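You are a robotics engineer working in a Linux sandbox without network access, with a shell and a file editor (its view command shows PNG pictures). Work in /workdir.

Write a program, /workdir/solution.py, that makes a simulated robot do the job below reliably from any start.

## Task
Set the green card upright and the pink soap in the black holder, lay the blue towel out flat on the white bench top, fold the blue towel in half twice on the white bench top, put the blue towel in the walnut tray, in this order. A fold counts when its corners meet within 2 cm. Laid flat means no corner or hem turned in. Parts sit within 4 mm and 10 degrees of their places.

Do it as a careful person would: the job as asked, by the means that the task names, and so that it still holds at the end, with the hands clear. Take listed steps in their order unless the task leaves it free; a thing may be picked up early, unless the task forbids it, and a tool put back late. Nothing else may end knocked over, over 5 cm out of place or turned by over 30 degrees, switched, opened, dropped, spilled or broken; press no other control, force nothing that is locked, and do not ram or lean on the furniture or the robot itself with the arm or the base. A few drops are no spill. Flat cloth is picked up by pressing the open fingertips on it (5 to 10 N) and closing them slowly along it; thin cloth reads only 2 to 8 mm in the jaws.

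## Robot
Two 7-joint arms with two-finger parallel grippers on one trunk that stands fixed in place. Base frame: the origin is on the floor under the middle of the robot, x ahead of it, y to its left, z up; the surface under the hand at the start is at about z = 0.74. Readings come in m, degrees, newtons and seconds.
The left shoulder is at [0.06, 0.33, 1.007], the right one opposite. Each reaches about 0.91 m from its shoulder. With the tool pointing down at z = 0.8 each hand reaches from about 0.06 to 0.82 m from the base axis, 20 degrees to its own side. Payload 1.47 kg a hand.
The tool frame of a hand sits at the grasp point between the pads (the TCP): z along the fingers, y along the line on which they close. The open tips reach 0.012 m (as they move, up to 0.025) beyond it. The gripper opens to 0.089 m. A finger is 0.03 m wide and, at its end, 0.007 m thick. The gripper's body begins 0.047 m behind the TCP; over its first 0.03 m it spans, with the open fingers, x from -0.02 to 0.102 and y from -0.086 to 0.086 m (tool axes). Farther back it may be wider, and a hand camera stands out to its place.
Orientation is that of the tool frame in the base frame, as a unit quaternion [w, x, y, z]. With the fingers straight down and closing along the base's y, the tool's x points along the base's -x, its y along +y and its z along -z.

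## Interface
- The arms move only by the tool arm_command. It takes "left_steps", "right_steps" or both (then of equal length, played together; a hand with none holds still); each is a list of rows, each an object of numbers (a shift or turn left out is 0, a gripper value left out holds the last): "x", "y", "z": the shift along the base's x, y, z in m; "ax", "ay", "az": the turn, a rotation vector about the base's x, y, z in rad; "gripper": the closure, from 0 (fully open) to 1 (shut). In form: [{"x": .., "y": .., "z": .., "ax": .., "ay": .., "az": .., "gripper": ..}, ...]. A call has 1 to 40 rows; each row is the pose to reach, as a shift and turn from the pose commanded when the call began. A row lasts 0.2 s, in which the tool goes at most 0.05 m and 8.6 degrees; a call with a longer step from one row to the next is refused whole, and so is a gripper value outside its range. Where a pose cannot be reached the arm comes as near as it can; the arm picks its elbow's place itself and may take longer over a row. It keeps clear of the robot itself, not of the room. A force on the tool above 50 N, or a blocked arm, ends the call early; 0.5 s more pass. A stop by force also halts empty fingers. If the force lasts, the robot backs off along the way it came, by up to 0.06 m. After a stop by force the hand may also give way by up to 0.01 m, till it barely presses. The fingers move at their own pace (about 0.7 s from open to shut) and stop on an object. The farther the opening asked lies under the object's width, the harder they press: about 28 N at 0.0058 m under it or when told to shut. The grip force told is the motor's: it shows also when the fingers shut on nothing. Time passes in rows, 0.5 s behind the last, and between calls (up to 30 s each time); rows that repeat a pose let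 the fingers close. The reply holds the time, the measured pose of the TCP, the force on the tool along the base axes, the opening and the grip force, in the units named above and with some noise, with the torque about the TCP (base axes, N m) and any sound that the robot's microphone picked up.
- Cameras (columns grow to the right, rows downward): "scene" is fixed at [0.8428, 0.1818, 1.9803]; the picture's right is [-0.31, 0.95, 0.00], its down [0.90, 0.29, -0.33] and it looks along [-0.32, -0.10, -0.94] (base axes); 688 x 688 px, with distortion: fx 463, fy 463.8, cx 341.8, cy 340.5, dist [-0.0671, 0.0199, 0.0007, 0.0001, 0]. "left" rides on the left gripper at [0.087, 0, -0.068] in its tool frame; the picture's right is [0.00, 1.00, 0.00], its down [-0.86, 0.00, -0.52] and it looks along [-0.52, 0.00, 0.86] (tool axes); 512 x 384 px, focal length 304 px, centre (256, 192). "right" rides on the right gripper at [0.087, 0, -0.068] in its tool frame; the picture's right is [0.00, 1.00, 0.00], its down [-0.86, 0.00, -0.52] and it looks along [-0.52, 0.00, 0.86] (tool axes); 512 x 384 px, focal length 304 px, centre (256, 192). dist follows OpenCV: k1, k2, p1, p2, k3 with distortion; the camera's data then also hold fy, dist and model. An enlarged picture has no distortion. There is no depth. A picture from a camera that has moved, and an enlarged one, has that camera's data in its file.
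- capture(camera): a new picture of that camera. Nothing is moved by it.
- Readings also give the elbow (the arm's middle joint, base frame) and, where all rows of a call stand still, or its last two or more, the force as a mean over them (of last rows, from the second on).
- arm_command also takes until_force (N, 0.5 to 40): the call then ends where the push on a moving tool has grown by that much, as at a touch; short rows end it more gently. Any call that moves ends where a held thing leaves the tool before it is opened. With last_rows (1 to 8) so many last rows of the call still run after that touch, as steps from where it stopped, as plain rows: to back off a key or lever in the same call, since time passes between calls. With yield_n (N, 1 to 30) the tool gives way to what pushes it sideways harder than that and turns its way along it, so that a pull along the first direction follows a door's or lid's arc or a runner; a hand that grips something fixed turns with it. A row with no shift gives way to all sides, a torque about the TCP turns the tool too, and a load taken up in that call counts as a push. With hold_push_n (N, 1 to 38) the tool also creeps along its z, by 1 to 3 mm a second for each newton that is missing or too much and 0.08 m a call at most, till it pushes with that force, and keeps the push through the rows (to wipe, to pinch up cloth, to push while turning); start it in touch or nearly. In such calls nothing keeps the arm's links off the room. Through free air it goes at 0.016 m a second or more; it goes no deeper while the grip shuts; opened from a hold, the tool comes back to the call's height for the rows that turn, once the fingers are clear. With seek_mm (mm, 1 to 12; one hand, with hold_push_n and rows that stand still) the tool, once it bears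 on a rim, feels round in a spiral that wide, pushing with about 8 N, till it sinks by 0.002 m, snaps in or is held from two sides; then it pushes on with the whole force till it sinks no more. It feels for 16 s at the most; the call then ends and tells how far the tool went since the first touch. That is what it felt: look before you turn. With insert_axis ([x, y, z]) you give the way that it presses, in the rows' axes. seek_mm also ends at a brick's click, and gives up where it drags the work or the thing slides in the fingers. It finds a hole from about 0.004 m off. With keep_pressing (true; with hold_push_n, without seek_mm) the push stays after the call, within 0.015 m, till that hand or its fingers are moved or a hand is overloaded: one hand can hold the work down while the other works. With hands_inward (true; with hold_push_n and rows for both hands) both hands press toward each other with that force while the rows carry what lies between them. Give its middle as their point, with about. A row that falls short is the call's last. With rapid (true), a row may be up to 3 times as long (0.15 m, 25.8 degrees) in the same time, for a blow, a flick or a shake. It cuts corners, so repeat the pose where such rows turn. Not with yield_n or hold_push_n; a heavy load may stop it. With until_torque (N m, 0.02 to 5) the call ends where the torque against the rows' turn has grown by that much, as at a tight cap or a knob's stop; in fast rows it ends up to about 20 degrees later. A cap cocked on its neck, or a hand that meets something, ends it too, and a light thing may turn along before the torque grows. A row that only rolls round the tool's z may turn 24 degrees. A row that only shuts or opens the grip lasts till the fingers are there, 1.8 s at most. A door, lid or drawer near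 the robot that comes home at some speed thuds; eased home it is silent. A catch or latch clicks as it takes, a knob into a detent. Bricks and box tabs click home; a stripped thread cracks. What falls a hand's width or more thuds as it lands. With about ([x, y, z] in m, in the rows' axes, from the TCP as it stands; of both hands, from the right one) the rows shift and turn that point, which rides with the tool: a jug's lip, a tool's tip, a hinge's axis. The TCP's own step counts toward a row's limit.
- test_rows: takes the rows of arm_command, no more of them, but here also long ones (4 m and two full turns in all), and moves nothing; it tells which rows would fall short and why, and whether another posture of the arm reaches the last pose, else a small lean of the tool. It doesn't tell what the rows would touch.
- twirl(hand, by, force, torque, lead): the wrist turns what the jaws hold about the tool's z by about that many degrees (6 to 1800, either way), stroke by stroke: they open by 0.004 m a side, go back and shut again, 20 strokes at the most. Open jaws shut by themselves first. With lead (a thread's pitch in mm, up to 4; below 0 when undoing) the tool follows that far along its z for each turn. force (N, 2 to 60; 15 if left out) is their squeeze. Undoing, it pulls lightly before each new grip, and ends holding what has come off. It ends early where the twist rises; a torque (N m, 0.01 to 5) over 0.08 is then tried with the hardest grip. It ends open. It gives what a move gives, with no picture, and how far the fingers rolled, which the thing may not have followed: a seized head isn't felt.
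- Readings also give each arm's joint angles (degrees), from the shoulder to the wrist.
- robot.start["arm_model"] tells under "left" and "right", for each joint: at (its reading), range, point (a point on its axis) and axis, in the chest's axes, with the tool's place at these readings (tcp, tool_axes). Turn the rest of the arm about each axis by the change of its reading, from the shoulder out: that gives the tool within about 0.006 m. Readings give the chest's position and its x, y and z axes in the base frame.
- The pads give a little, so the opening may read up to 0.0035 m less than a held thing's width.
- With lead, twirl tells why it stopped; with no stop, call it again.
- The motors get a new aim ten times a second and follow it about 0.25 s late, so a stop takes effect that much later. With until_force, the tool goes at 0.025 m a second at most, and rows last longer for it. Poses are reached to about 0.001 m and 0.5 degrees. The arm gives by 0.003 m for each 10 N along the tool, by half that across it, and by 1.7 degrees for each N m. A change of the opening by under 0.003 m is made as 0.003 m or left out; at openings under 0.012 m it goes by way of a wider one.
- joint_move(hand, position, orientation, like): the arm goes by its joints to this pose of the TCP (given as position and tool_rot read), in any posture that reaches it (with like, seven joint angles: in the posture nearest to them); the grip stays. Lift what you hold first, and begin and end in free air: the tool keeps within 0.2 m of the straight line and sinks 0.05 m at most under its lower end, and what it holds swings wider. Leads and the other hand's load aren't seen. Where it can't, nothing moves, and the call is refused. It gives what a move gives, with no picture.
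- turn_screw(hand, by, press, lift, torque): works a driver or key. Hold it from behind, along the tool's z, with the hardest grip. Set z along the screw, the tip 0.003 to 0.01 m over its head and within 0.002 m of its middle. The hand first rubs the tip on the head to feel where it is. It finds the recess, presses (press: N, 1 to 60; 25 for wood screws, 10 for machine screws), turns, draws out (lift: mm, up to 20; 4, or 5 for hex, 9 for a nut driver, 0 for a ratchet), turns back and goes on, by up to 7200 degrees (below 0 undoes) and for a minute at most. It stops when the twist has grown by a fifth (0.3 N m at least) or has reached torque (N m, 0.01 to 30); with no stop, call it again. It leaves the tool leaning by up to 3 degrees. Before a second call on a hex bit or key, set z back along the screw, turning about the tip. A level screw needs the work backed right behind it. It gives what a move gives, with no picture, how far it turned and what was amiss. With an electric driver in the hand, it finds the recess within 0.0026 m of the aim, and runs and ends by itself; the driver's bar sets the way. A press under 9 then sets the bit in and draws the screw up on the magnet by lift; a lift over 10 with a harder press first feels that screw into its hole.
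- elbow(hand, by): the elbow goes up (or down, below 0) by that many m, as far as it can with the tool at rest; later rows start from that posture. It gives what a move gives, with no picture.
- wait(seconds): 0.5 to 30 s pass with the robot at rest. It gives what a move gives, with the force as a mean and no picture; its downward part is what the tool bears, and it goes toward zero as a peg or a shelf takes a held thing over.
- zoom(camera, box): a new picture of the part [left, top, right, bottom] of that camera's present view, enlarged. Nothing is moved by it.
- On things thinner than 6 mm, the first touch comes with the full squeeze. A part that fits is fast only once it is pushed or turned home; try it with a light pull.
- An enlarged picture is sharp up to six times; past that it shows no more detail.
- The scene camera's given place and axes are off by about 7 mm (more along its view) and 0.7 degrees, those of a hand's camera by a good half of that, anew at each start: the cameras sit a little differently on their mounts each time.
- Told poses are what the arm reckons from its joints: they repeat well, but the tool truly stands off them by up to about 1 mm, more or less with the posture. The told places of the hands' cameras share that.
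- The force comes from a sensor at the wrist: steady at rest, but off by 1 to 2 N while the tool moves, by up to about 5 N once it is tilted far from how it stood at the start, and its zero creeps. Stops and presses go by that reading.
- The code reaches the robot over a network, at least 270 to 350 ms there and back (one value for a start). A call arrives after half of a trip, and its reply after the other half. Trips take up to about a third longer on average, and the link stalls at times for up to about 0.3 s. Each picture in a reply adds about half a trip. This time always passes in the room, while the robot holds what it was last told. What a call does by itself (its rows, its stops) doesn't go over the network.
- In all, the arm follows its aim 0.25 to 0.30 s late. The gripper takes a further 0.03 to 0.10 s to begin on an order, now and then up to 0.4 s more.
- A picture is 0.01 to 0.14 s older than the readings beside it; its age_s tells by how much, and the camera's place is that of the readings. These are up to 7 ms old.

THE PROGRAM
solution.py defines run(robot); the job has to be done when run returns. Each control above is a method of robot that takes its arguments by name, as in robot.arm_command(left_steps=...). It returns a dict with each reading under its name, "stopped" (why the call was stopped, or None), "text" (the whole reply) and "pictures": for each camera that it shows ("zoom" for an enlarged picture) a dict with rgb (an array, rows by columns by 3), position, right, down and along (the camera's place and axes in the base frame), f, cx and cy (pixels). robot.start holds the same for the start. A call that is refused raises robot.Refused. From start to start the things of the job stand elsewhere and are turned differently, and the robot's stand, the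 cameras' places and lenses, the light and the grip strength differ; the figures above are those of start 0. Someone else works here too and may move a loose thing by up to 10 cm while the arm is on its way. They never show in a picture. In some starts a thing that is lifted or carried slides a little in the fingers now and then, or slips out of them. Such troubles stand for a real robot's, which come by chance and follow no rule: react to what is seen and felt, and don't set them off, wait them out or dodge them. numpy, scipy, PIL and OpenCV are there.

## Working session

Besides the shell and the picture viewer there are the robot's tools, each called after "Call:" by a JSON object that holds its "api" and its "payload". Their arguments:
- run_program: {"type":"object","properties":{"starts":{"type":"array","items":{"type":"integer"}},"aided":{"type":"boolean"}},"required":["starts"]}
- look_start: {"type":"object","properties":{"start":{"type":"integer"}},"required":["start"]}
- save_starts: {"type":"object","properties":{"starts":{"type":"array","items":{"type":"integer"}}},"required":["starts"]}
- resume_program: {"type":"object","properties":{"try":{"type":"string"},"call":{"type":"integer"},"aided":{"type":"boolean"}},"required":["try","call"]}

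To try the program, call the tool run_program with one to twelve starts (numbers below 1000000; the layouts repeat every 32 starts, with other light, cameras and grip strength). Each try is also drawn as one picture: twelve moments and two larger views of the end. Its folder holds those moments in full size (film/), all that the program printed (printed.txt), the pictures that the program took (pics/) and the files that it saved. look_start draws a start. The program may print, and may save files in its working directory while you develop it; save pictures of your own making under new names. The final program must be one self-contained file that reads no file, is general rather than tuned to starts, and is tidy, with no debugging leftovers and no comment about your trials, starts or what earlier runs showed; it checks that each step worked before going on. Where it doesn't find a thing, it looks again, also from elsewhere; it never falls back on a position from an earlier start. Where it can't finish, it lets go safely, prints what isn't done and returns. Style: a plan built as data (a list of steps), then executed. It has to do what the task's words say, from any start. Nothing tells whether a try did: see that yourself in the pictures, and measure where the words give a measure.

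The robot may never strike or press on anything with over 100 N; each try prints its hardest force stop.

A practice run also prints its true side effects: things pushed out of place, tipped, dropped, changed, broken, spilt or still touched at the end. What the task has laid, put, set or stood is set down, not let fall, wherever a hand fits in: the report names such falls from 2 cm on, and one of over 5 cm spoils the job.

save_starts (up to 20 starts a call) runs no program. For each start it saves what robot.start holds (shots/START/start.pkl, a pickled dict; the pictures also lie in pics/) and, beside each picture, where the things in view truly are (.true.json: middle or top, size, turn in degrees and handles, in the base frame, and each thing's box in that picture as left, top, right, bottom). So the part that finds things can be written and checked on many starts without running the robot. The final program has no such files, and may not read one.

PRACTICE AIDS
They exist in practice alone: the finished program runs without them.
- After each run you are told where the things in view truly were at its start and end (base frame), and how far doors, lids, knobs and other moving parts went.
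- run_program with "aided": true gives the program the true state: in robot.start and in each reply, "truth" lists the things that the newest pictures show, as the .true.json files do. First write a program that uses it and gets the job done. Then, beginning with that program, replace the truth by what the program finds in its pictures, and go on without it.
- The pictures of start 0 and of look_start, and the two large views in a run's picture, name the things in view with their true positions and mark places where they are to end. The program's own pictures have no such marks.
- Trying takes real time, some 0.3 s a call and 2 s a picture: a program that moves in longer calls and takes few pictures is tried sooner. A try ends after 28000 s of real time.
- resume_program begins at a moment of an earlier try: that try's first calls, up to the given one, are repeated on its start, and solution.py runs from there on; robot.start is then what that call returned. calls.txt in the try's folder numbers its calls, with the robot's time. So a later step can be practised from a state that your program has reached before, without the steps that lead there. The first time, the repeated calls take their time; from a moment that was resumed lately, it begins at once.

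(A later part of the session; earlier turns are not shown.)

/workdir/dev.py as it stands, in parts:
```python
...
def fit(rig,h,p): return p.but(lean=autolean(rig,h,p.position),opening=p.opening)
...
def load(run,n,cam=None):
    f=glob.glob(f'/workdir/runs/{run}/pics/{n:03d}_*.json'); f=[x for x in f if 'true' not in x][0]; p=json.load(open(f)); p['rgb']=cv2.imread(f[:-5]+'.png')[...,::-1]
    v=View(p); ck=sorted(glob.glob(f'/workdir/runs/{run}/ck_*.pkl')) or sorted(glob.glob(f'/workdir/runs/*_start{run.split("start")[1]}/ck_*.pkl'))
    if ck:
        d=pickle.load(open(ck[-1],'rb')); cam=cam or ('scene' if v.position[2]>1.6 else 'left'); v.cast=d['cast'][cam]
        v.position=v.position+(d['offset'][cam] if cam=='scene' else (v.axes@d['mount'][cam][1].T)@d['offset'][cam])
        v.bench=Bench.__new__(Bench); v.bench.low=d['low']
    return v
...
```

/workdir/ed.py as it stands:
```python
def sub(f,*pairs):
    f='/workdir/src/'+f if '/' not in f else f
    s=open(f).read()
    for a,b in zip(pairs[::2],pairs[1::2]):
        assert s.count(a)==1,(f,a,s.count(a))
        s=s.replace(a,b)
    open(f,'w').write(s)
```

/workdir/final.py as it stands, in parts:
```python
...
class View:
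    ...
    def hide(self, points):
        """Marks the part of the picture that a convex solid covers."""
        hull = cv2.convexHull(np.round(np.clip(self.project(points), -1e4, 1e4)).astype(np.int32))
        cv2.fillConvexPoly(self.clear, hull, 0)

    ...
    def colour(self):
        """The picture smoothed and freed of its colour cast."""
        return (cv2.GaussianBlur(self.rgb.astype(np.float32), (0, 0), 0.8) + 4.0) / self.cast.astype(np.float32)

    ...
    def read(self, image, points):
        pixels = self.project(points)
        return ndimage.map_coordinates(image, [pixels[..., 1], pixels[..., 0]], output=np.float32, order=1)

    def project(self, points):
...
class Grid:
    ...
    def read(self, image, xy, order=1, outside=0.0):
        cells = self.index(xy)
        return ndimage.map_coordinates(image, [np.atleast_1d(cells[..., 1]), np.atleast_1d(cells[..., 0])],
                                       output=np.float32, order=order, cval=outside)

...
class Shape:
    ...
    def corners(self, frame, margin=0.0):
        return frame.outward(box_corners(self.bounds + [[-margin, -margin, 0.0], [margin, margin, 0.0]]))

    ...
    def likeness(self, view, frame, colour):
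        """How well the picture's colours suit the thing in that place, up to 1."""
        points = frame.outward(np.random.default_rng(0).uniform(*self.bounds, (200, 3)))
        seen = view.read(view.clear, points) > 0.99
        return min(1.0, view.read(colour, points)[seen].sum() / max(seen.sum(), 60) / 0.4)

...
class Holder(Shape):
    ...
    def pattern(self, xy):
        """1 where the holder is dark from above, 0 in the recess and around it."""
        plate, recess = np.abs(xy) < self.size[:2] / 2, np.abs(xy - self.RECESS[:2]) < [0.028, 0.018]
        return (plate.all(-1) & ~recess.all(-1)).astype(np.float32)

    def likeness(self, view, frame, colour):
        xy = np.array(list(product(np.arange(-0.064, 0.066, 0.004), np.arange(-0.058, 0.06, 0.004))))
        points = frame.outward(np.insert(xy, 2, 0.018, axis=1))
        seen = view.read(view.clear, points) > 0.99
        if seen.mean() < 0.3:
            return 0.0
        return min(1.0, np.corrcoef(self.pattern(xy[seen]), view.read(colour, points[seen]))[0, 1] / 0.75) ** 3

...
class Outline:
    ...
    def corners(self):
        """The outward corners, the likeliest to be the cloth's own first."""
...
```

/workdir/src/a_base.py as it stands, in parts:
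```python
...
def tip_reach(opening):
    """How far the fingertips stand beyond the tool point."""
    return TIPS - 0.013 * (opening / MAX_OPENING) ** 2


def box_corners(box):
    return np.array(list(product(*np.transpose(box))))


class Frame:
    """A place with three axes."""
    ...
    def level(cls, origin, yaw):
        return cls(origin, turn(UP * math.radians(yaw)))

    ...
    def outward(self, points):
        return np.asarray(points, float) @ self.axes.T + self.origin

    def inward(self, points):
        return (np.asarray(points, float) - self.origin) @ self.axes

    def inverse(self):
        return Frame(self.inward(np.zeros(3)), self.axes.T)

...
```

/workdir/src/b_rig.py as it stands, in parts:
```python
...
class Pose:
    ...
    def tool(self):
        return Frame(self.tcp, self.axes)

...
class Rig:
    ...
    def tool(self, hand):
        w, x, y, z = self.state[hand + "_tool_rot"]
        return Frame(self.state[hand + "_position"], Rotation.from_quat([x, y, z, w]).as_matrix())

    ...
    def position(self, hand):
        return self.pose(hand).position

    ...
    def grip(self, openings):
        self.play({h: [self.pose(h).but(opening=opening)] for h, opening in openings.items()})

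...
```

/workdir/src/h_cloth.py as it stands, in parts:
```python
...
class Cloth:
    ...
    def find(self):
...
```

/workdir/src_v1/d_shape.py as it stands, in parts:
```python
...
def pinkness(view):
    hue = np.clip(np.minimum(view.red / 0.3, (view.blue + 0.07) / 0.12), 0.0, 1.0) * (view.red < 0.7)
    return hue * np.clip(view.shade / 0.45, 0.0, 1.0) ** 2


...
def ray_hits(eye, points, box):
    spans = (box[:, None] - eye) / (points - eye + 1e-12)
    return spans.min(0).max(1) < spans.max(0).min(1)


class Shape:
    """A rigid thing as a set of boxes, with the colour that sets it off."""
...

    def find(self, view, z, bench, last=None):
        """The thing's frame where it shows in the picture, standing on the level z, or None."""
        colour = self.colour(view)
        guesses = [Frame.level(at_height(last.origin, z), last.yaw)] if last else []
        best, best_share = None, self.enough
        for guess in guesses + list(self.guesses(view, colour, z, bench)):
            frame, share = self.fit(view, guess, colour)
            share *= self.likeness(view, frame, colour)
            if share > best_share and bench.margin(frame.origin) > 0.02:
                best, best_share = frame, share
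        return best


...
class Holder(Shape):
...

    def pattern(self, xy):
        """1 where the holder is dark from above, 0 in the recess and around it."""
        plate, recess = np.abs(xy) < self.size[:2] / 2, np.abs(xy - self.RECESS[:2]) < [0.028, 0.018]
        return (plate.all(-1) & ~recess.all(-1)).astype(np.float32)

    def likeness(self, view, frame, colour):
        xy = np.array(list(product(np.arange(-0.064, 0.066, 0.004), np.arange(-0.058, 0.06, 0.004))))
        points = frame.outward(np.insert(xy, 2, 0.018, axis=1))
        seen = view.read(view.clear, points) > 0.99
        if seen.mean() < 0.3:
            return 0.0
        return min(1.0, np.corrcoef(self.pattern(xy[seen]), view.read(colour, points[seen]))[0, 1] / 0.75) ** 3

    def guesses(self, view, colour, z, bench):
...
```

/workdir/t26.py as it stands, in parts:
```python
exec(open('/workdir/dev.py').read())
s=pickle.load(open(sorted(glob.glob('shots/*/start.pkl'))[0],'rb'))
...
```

```bash
cd /workdir; sed -n '/STEP 2/,$p' runs/113_start8/log.txt | grep survey | head -3; sed -n '60,80p' runs/113_start8/calls.txt | tr '\n' ';'; cat runs/113_start8/pics/08[29]_zoom.json | cut -c1-600; cat > t28.py <<'EOF'
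exec(open('/workdir/dev.py').read())
def log(*a): pass
for n in (82,89,96,103,110):
    v=load('113_start8',n)
    last=Frame.level((0.326,0.091,TOP),-164+180)
    for yaw in (16,196):
        g=Frame.level((0.326,0.091,TOP),yaw); c=HOLDER.colour(v)
        f,s=HOLDER.fit(v,g,c); print(n,yaw,f.origin,round(f.yaw,1),round(s,2),round(HOLDER.likeness(v,f,c),2),end=' | ')
    f=HOLDER.find(v,TOP,v.bench,last); print(None if f is None else (f.origin,round(f.yaw,1)))
EOF
python3 t28.py
```

```text
  survey {'tray': [467, -363], 'card': [331, 65], 'lder': [326, 91]}
  survey {'tray': [467, -364], 'card': [332, 62], 'lder': [326, 91], 'soap': [266, 277]}
  survey {'tray': [468, -364], 'card': [333, 63], 'lder': [327, 91]}
60 107.1 s capture;61 110.6 s arm_command;62 111.0 s zoom;63 111.7 s zoom;64 115.6 s arm_command;65 116.0 s zoom;66 116.8 s capture;67 120.5 s arm_command;68 120.8 s zoom;69 121.5 s zoom;70 125.5 s arm_command;71 125.8 s zoom;72 126.6 s capture;73 130.9 s arm_command;74 131.3 s zoom;75 132.0 s zoom;76 136.0 s arm_command;77 136.3 s zoom;78 137.0 s capture;79 140.5 s arm_command;80 140.9 s zoom;{"position": [0.297, 0.1889, 0.9332], "right": [0.9597, 0.2812, 0.0001], "down": [0.2419, -0.8256, 0.5097], "along": [0.1435, -0.4892, -0.8604], "f": 478.7, "cx": 255.2, "cy": 223.5, "age_s": 0.034}{"position": [0.2983, 0.1892, 0.9334], "right": [0.9617, 0.2742, -0.0004], "down": [0.2363, -0.828, 0.5084], "along": [0.1391, -0.4891, -0.8611], "f": 478.7, "cx": 256.8, "cy": 221.9, "age_s": 0.055}
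82 16 [0.3277 0.0865 0.74  ] 16.1 0.41 0.0 | 82 196 [0.3277 0.0866 0.74  ] -163.9 0.51 0.0 | None
89 16 [0.3278 0.0864 0.74  ] 16.0 0.41 0.0 | 89 196 [0.3278 0.0864 0.74  ] -164.0 0.52 0.0 | None
96 16 [0.3276 0.0865 0.74  ] 16.2 0.42 0.0 | 96 196 [0.3276 0.0865 0.74  ] -163.8 0.52 0.0 | None
103 16 [0.3278 0.0865 0.74  ] 16.1 0.47 0.0 | 103 196 [0.3277 0.0865 0.74  ] -163.9 0.58 0.0 | None
110 16 [0.3275 0.0866 0.74  ] 16.0 0.39 0.01 | 110 196 [0.3275 0.0867 0.74  ] -164.0 0.48 0.0 | None
```

```bash
cd /workdir; sed -n '/^class View/,/^class Grid/p' src/c_view.py | head -75; sed -n '/^class Eyes/,$p' src/c_view.py
```

```text
class View:
    """A picture with its camera."""

    def __init__(self, picture):
        self.rgb = np.ascontiguousarray(picture["rgb"])
        self.position = np.array(picture["position"], float)
        told = np.column_stack([picture["right"], picture["down"], picture["along"]])
        self.axes = Rotation.from_matrix(told).as_matrix()
        self.focal = np.array([picture["f"], picture.get("fy", picture["f"])], float)
        self.centre = np.array([picture["cx"], picture["cy"]], float) - 0.5
        self.dist = np.array(picture["dist"], float) if "dist" in picture else None
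        self.size = np.array(self.rgb.shape[1::-1])
        self.clear = np.ones(self.rgb.shape[:2], np.uint8)
        self.cast = np.ones(3)

    def hide(self, points):
        """Marks the part of the picture that a convex solid covers."""
        hull = cv2.convexHull(np.round(np.clip(self.project(points), -1e4, 1e4)).astype(np.int32))
        cv2.fillConvexPoly(self.clear, hull, 0)

    @cached_property
    def colour(self):
        """The picture smoothed and freed of its colour cast."""
        return (cv2.GaussianBlur(self.rgb.astype(np.float32), (0, 0), 0.8) + 4.0) / self.cast.astype(np.float32)

    @cached_property
    def red(self):
        return np.log(self.colour[..., 0] / self.colour[..., 1])

    @cached_property
    def blue(self):
        return np.log(self.colour[..., 2] / self.colour[..., 1])

    @cached_property
    def shade(self):
        """Brightness as a share of the brightness round about."""
        bright = self.colour.max(-1)
        step = max(1, round(0.006 * self.focal[0] * abs(self.axes[2, 2]) / (self.position[2] - TOP)))
        coarse = cv2.resize(bright, tuple((self.size // step).tolist()), interpolation=cv2.INTER_AREA)
        around = ndimage.gaussian_filter(ndimage.grey_closing(coarse, 25, mode="nearest"), 3, mode="nearest")
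        return bright / cv2.resize(around, tuple(self.size.tolist()))

    def read(self, image, points):
        pixels = self.project(points)
        return ndimage.map_coordinates(image, [pixels[..., 1], pixels[..., 0]], output=np.float32, order=1)

    def project(self, points):
        local = (np.asarray(points, float) - self.position) @ self.axes
        flat = local[..., :2] / np.maximum(local[..., 2:], 1e-4)
        if self.dist is not None:
            k1, k2, p1, p2, k3 = self.dist
            x, y = flat[..., 0], flat[..., 1]
            r2 = np.minimum(x * x + y * y, 1.5)
            radial = 1 + r2 * (k1 + r2 * (k2 + r2 * k3))
            flat = np.stack([x * radial + 2 * p1 * x * y + p2 * (r2 + 2 * x * x),
                             y * radial + p1 * (r2 + 2 * y * y) + 2 * p2 * x * y], -1)
        return flat * self.focal + self.centre

    def rays(self, pixels):
        flat = (np.asarray(pixels, float) - self.centre) / self.focal
        if self.dist is not None:
            flat = cv2.undistortPoints(flat.reshape(-1, 1, 2), np.eye(3), self.dist).reshape(flat.shape)
        return np.concatenate([flat, np.ones_like(flat[..., :1])], -1) @ self.axes.T

    def onto(self, pixels, z):
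        """Where the rays of these pixels meet the level z."""
        rays = self.rays(pixels)
        return self.position + rays * ((z - self.position[2]) / rays[..., 2:])

    def inside(self, pixels, margin=0):
        return np.all((pixels >= margin) & (pixels <= self.size - 1 - margin), -1)


class Grid:
class Eyes:
    """The three cameras, with what has been learnt of their colour casts and mounts."""

    FINGERTIPS = np.array([[0.0124, -0.0506, 0.012], [0.0124, 0.0506, 0.012]])

    def __init__(self, rig, pictures):
        self.rig = rig
        self.whole = {camera: View(picture) for camera, picture in pictures.items()}
        self.mount = {h: rig.tool(h).inverse() @ Frame(self.whole[h].position, self.whole[h].axes) for h in HANDS}
        self.cast = {camera: np.ones(3) for camera in pictures}
        self.offset = {camera: np.zeros(3) for camera in pictures}

    def correct(self, camera, view):
        view.cast = self.cast[camera]
        if camera == "scene":
            view.position = view.position + self.offset[camera]
            for solid in self.rig.solids("left") + self.rig.solids("right"):
                view.hide(solid)
            return view
        tool, opening = self.rig.tool(camera), self.rig.opening(camera)
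        view.position = view.position + tool.axes @ self.offset[camera]
        for side in (-1, 1):
            inner, tip = side * (opening / 2 - 0.001), tip_reach(opening) + 0.001
            end = box_corners([(-0.017, inner, -0.035), (0.017, inner + side * 0.011, tip)])
            knuckle = box_corners([(-0.02, inner, -0.045), (0.02, inner + side * 0.035, -0.028)])
            view.hide(tool.outward(np.vstack([end, knuckle])))
        return view

    def look(self, camera, points=None):
        """A new picture, enlarged to the part that holds these points."""
        if points is None:
            return self.correct(camera, View(self.rig.call("capture", camera=camera)["pictures"][camera]))
        whole = copy(self.whole[camera])
        if camera in HANDS:
            frame = self.rig.tool(camera) @ self.mount[camera]
            whole.position, whole.axes = frame.origin, frame.axes
        pixels = np.clip(whole.project(points), 0, whole.size)
        size = whole.size * np.clip(np.max(np.ptp(pixels, axis=0) / whole.size), 1 / 6, 1.0)
        low = np.clip((pixels.min(0) + pixels.max(0) - size) / 2, 0, whole.size - size)
        reply = self.rig.call("zoom", camera=camera, box=np.round(np.r_[low, low + size]).astype(int).tolist())
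        return self.correct(camera, View(reply["pictures"]["zoom"]))

    def balance(self, camera, view, points):
        """Takes the colour seen at these points for white."""
        pixels = np.round(view.project(points)).astype(int)
        columns, rows = pixels[view.inside(pixels)].T
        white = np.median(view.rgb[rows, columns], axis=0) + 4.0
        self.cast[camera] = white / white[1]

    def gauge(self, hand, view):
        """Finds the camera's true place on the hand from the open fingertips, seen against the bare bench."""
        tool, rays = self.rig.tool(hand), []
        for tip in self.FINGERTIPS:
            low = np.round(view.project(tool.outward(tip))).astype(int) - [45, 35]
            part = view.rgb[low[1]:low[1] + 70, low[0]:low[0] + 90].max(-1).astype(np.float32)
            part = cv2.resize(part, None, fx=4, fy=4, interpolation=cv2.INTER_LINEAR)
            labels = ndimage.label(part < (np.percentile(part, 2) + np.median(part)) / 2)[0]
            dark = labels == np.argmax(np.bincount(labels[-1, 60:-60], minlength=2)[1:]) + 1
            top = np.argmax(dark.sum(1) > 24)
            if not 8 < top < 260 or not 40 < dark[top + 7].sum() < 120:
                return False
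            pixel = np.array([np.argwhere(dark[top + 2:top + 8])[:, 1].mean() + 0.5, top]) / 4 - 0.5 + low
            rays.append(unit(view.rays(pixel) @ tool.axes))
        normals = np.array([np.eye(3) - np.outer(ray, ray) for ray in rays])
        gaps = np.einsum("nij,nj->ni", normals, self.FINGERTIPS - tool.inward(view.position))
        offset = np.linalg.solve(normals.sum(0), gaps.sum(0))
        if np.linalg.norm(offset) > 0.025 or np.abs(normals @ offset - gaps).max() > 0.0015:
            return False
        self.offset[hand] = self.offset[hand] + offset
        return True
```

```bash
cd /workdir; cat > t28.py <<'EOF'
exec(open('/workdir/dev.py').read())
def log(*a): pass
d=pickle.load(open('runs/113_start8/ck_93.pkl','rb')); mount=Frame(*d['mount']['left']); grip=Frame(*d['held']['left'][1:]); ims=[]
print(d['offset'],grip.origin)
for n in (72,75,82,89,110):
    try: v=load('113_start8',n)
    except Exception as e: print(n,'none'); continue
    if v.position[2]>1.5: continue
    axes=v.axes@mount.axes.T; tool=Frame(v.position-axes@d['offset']['left'],v.axes)@mount.inverse(); opening=0.052
    for side in (-1,1):
        inner, tip = side * (opening / 2 - 0.001), tip_reach(opening) + 0.001
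        v.hide(tool.outward(np.vstack([box_corners([(-0.017, inner, -0.035), (0.017, inner + side * 0.011, tip)]),box_corners([(-0.02, inner, -0.045), (0.02, inner + side * 0.035, -0.028)])])))
    v.hide(SOAP.corners(tool@grip,0.002))
    g=Frame.level((0.326,0.091,TOP),196); c=HOLDER.colour(v); f,s=HOLDER.fit(v,g,c)
    xy = np.array(list(product(np.arange(-0.064, 0.066, 0.004), np.arange(-0.058, 0.06, 0.004)))); P=f.outward(np.insert(xy, 2, 0.018, axis=1)); seen=v.read(v.clear,P)>0.99
    print(n,f.origin,round(s,2),round(HOLDER.likeness(v,f,c),2),seen.mean(),np.corrcoef(HOLDER.pattern(xy[seen]), v.read(c, P[seen]))[0, 1])
    im=np.ascontiguousarray(np.dstack([np.clip(c*200,0,255).astype(np.uint8)]*3)); im[v.clear==0]=(0,0,120)
    for p,k in zip(v.project(P)[seen],HOLDER.pattern(xy[seen])): cv2.circle(im,tuple(p.astype(int).tolist()),1,(0,255,0) if k else (255,0,0),-1)
    ims.append(cv2.resize(im,(512,384)))
cv2.imwrite('v/a.png',np.hstack(ims[:3]))
EOF
python3 t28.py; ls runs/113_start8/pics/*.png | sed -n '22,31p' | xargs -n1 basename | tr '\n' ' '
```

```text
{'scene': array([-0.0021, -0.0164,  0.    ]), 'right': array([-0.0016, -0.0022, -0.003 ]), 'left': array([-0.0016, -0.0001, -0.0052])} [0.002  0.0002 0.0316]
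72 none
75 [0.3277 0.0861 0.74  ] 0.83 0.18 0.5272727272727272 0.422495955881949
82 [0.3277 0.0865 0.74  ] 0.82 0.19 0.5282828282828282 0.4328507115380862
89 [0.3278 0.0864 0.74  ] 0.83 0.18 0.5282828282828282 0.42467350137073934
110 [0.3275 0.0866 0.74  ] 0.79 0.18 0.5292929292929293 0.4216419956126612
055_zoom.png 057_zoom.png 062_zoom.png 066_zoom.png 067_zoom.png 075_zoom.png 076_left.png 078_zoom.png 079_zoom.png 082_zoom.png 
```

View /workdir/v/a.png

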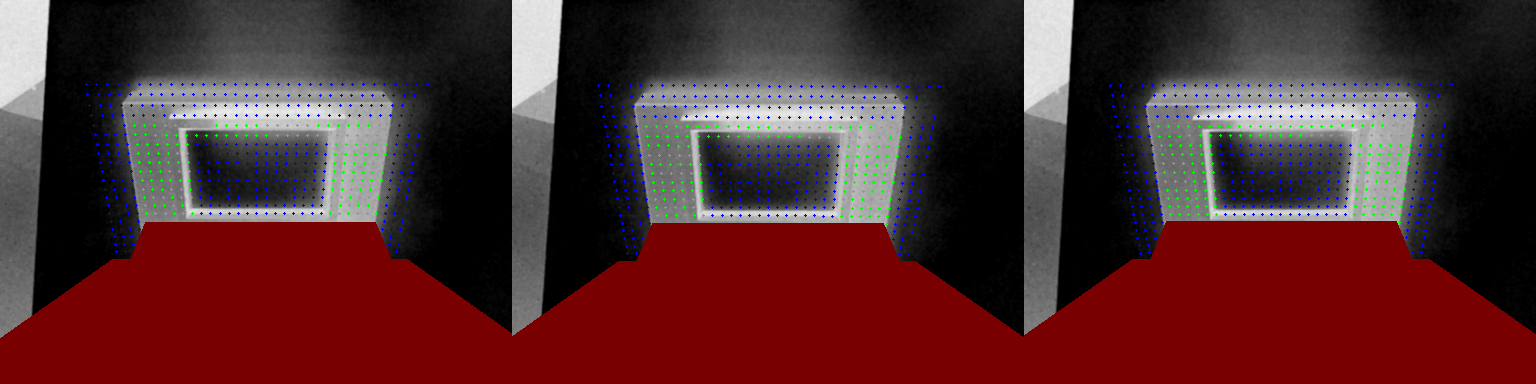

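```bash
cd /workdir; cat > e1.py <<'EOF'
from ed import sub
sub('d_shape.py',
'''    def pattern(self, xy):
        """1 where the holder is dark from above, 0 in the recess and around it."""
        plate, recess = np.abs(xy) < self.size[:2] / 2, np.abs(xy - self.RECESS[:2]) < [0.028, 0.018]
        return (plate.all(-1) & ~recess.all(-1)).astype(np.float32)

    def likeness(self, view, frame, colour):
        xy = np.array(list(product(np.arange(-0.064, 0.066, 0.004), np.arange(-0.058, 0.06, 0.004))))
        points = frame.outward(np.insert(xy, 2, 0.018, axis=1))
        seen = view.read(view.clear, points) > 0.99
        if seen.mean() < 0.3:
            return 0.0
        return min(1.0, np.corrcoef(self.pattern(xy[seen]), view.read(colour, points[seen]))[0, 1] / 0.75) ** 3
''','''    def in_recess(self, points):
        return np.all(np.abs(points[..., :2] - self.RECESS[:2]) < [0.028, 0.018], -1)

    def pattern(self, xy):
        """1 where the holder is dark from above, 0 in the recess and around it."""
        return (np.all(np.abs(xy) < self.size[:2] / 2, -1) & ~self.in_recess(xy)).astype(np.float32)

    def likeness(self, view, frame, colour):
        points = np.array(list(product(np.arange(-0.068, 0.07, 0.004), np.arange(-0.062, 0.064, 0.004), [self.RECESS[2]])))
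        points, eye = points[view.read(view.clear, frame.outward(points)) > 0.99], frame.inward(view.position)
        if len(points) < 330:
            return 0.0
        pale = self.in_recess(points) & self.in_recess(points + (eye - points) * 0.006 / (eye[2] - self.RECESS[2]))
        dark = np.any([ray_hits(eye, points, box) for box in self.boxes], 0) & ~pale
        return min(1.0, np.corrcoef(dark, view.read(colour, frame.outward(points)))[0, 1] / 0.78) ** 3
''')
EOF
python3 e1.py; sed -i 's/print(n,f.origin,round(s,2),round(HOLDER.likeness(v,f,c),2).*/print(n,f.origin,round(s,2),round(HOLDER.likeness(v,f,c),2),round(HOLDER.likeness(v,Frame.level(f.origin,f.yaw+180),c),2))/' t28.py; python3 t28.py; grep -l 'find(' t*.py | tr '\n' ' '; ls shots | wc -l
```

```text
{'scene': array([-0.0021, -0.0164,  0.    ]), 'right': array([-0.0016, -0.0022, -0.003 ]), 'left': array([-0.0016, -0.0001, -0.0052])} [0.002  0.0002 0.0316]
72 none
75 [0.3277 0.0861 0.74  ] 0.83 0.6 0.25
82 [0.3277 0.0865 0.74  ] 0.82 0.63 0.27
89 [0.3278 0.0864 0.74  ] 0.83 0.58 0.25
110 [0.3275 0.0866 0.74  ] 0.79 0.63 0.34
t7.py t9.py 32
```

```bash
cd /workdir; cat > e1.py <<'EOF'
from ed import sub
sub('d_shape.py',
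'''    def find(self, view, z, bench, last=None):
        frame = super().find(view, z, bench, last)
        if not frame or view.read(pinkness(view), frame.outward([self.RECESS]))[0] > 0.3:
            return frame
        closer, share = self.FLOOR.fit(view, frame, view.shade, self.LEVEL[:5] + (0.01,))
        return closer if share > 0.7 else frame
''','''    def fit(self, view, frame, image, freedom=Shape.LEVEL):
        frame, share = super().fit(view, frame, image, freedom)
        if share < self.enough or view.read(pinkness(view), frame.outward([self.RECESS]))[0] > 0.3:
            return frame, share
        closer, sharp = self.FLOOR.fit(view, frame, view.shade, freedom[:5] + (0.01,))
        return closer if sharp > 0.7 else frame, share
''')
EOF
python3 e1.py; python3 t28.py; cat t7.py | head -30; head -30 t9.py
```

```text
{'scene': array([-0.0021, -0.0164,  0.    ]), 'right': array([-0.0016, -0.0022, -0.003 ]), 'left': array([-0.0016, -0.0001, -0.0052])} [0.002  0.0002 0.0316]
72 none
75 [0.3264 0.0906 0.74  ] 0.83 1.0 0.34
82 [0.3264 0.0909 0.74  ] 0.82 1.0 0.37
89 [0.3264 0.0907 0.74  ] 0.83 1.0 0.37
110 [0.3262 0.0909 0.74  ] 0.79 1.0 0.44
exec(open('/workdir/dev.py').read())
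import pickle
from mont import *
def cast(v,b):
    g=Grid(np.array(b[:2])-[.33,.68],np.array(b[:2])+[.33,.68],0.005); im,ok=g.from_above(v,TOP); c=np.median(im[ok],0)+4.; return c/c[1]
for f in sorted(glob.glob('runs/042_*/views.pkl')):
    T,o=pickle.load(open(f,'rb')); b=T['white bench top']['top']; T['walnut tray']=dict(centre=T['tray']['top'],yaw=T['tray']['yaw']); cs=cast(View(o['scene']),b)
    within=Bench(View(o["scene"]))
    line=f[14:16]
    for sh,z,k in ((HOLDER,TOP,1),(CARD,0.748,1),(SOAP,TOP,1),(TRAY,TOP,0)):
        v=View(o['zooms'][k]); v.cast=cs; t0=time.time()
        fr=sh.find(v,z,within); q=fr and sh.fit(v,fr,sh.colour(v))[1]*sh.likeness(v,fr,sh.colour(v)); t=T.get(sh.name)
        if fr is None or t is None: line+=' | none'; continue
        line+=f" | {((fr.origin-t['centre'])[:2]*1000).round(0)} {wrap(fr.yaw-t['yaw']-(90 if sh is TRAY else 0),sh.period):.1f} q{q:.2f} t{time.time()-t0:.1f}"
    print(line)
exec(open('/workdir/dev.py').read())
import pickle
from mont import *
# bundle adjust the camera from the holder views, then derive fingertip features
def mk(o,k,cam,cs):
    v=View(o[k]); v.cast=cs; v.position=v.position+v.axes@cam[:3]; v.axes=v.axes@turn(cam[3:]); return v
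for s in (2,19,25):
    T,out=pickle.load(open(f'runs/041_start{s}/views.pkl','rb'))
    c=np.median(out[7][5]['rgb'].reshape(-1,3),0)+4.; cs=c/c[1]
    cam=np.zeros(6)
    imgs=[darkness(mk(o,6,cam,cs)) for o in out[:4]]
    t=T['black holder']; F0=Frame.level([*t['centre'][:2],TOP],t['yaw'])
    def poses(cam):
        R=[]
        for o,im in zip(out[:4],imgs):
            v=mk(o,6,cam,cs); fr,q=HOLDER.fit(v,F0,im,freedom=(.05,.05,.05,1e-5,1e-5,1)); R.append([*fr.origin,fr.yaw,q])
        return np.array(R)
    for it in range(3):
        R=poses(cam); E=[]
        for o,r in zip(out[:4],R):
            e=np.r_[r[:2]-R[:,:2].mean(0),r[2]-TOP]; E.append(e@View(o[6]).axes)
        cam[:3]-=np.mean(E,0)
    R=poses(cam); print(s,'cam',cam[:3]*1000,'truth',t['centre'],t['yaw']); print(R)
    for o in out[4:9]:
        v=mk(o,6,cam,cs); sh=STANDING_CARD if o[0][0]=='g' else SOAP; t=T[o[0]]
        fr,q=sh.find(v,0.748 if sh is STANDING_CARD else TOP,lambda p:np.ones(len(p),bool))
        f2,q2=sh.fit(v,fr,sh.contrast(v),freedom=(.05,.05,.05,1e-5,1e-5,1))
        print('  ',o[0],((fr.origin-t['centre'])[:2]*1000).round(1),round(wrap(fr.yaw-t['yaw'],180),1),round(q,2),'free z',f2.origin[2].round(4))
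    mx=np.max([o[5]['rgb'].max(-1) for o in out],0).astype(np.float32); mx=cv2.resize(mx,None,fx=4,fy=4,interpolation=cv2.INTER_LINEAR)
    v=mk(out[0],5,cam,cs); tool=Frame(out[0][2],out[0][3])
```

```bash
cd /workdir; ls; wc -l src/*.py final.py; cat solution.py; cat build.py
```

```text
build.py
dev.py
e1.py
e2.py
ed.py
ev.sh
ex.sh
final.py
lay.py
lg.sh
mont.py
pics
runs
sheet.py
shots
solution.py
src
src_v1
start0
t1.py
t10.py
t11.py
t12.py
t13.py
t14.py
t15.py
t2.py
t20.py
t21.py
t22.py
t23.py
t24.py
t25.py
t26.py
t27.py
t28.py
t3.py
t4.py
t5.py
t6.py
t7.py
t8.py
t9.py
v
variant
   157 src/a_base.py
   235 src/b_rig.py
   205 src/c_view.py
   211 src/d_shape.py
   116 src/e_outline.py
   192 src/f_station.py
   223 src/g_parts.py
   292 src/h_cloth.py
   187 src/i_flat.py
   231 src/j_fold.py
    65 src/k_plan.py
  2075 final.py
  4189 total
exec(open('/workdir/dev.py').read())
MAXT=520
MAXBACK=0
import glob,re
s=''.join(open(f).read() for f in sorted(glob.glob('/workdir/src/*.py')))
s=''.join(l for l in s.splitlines(True) if not l.rstrip().endswith('# DEV'))
open('/workdir/final.py','w').write(s); compile(s,'final','exec'); print(len(s.splitlines()),'lines')
```

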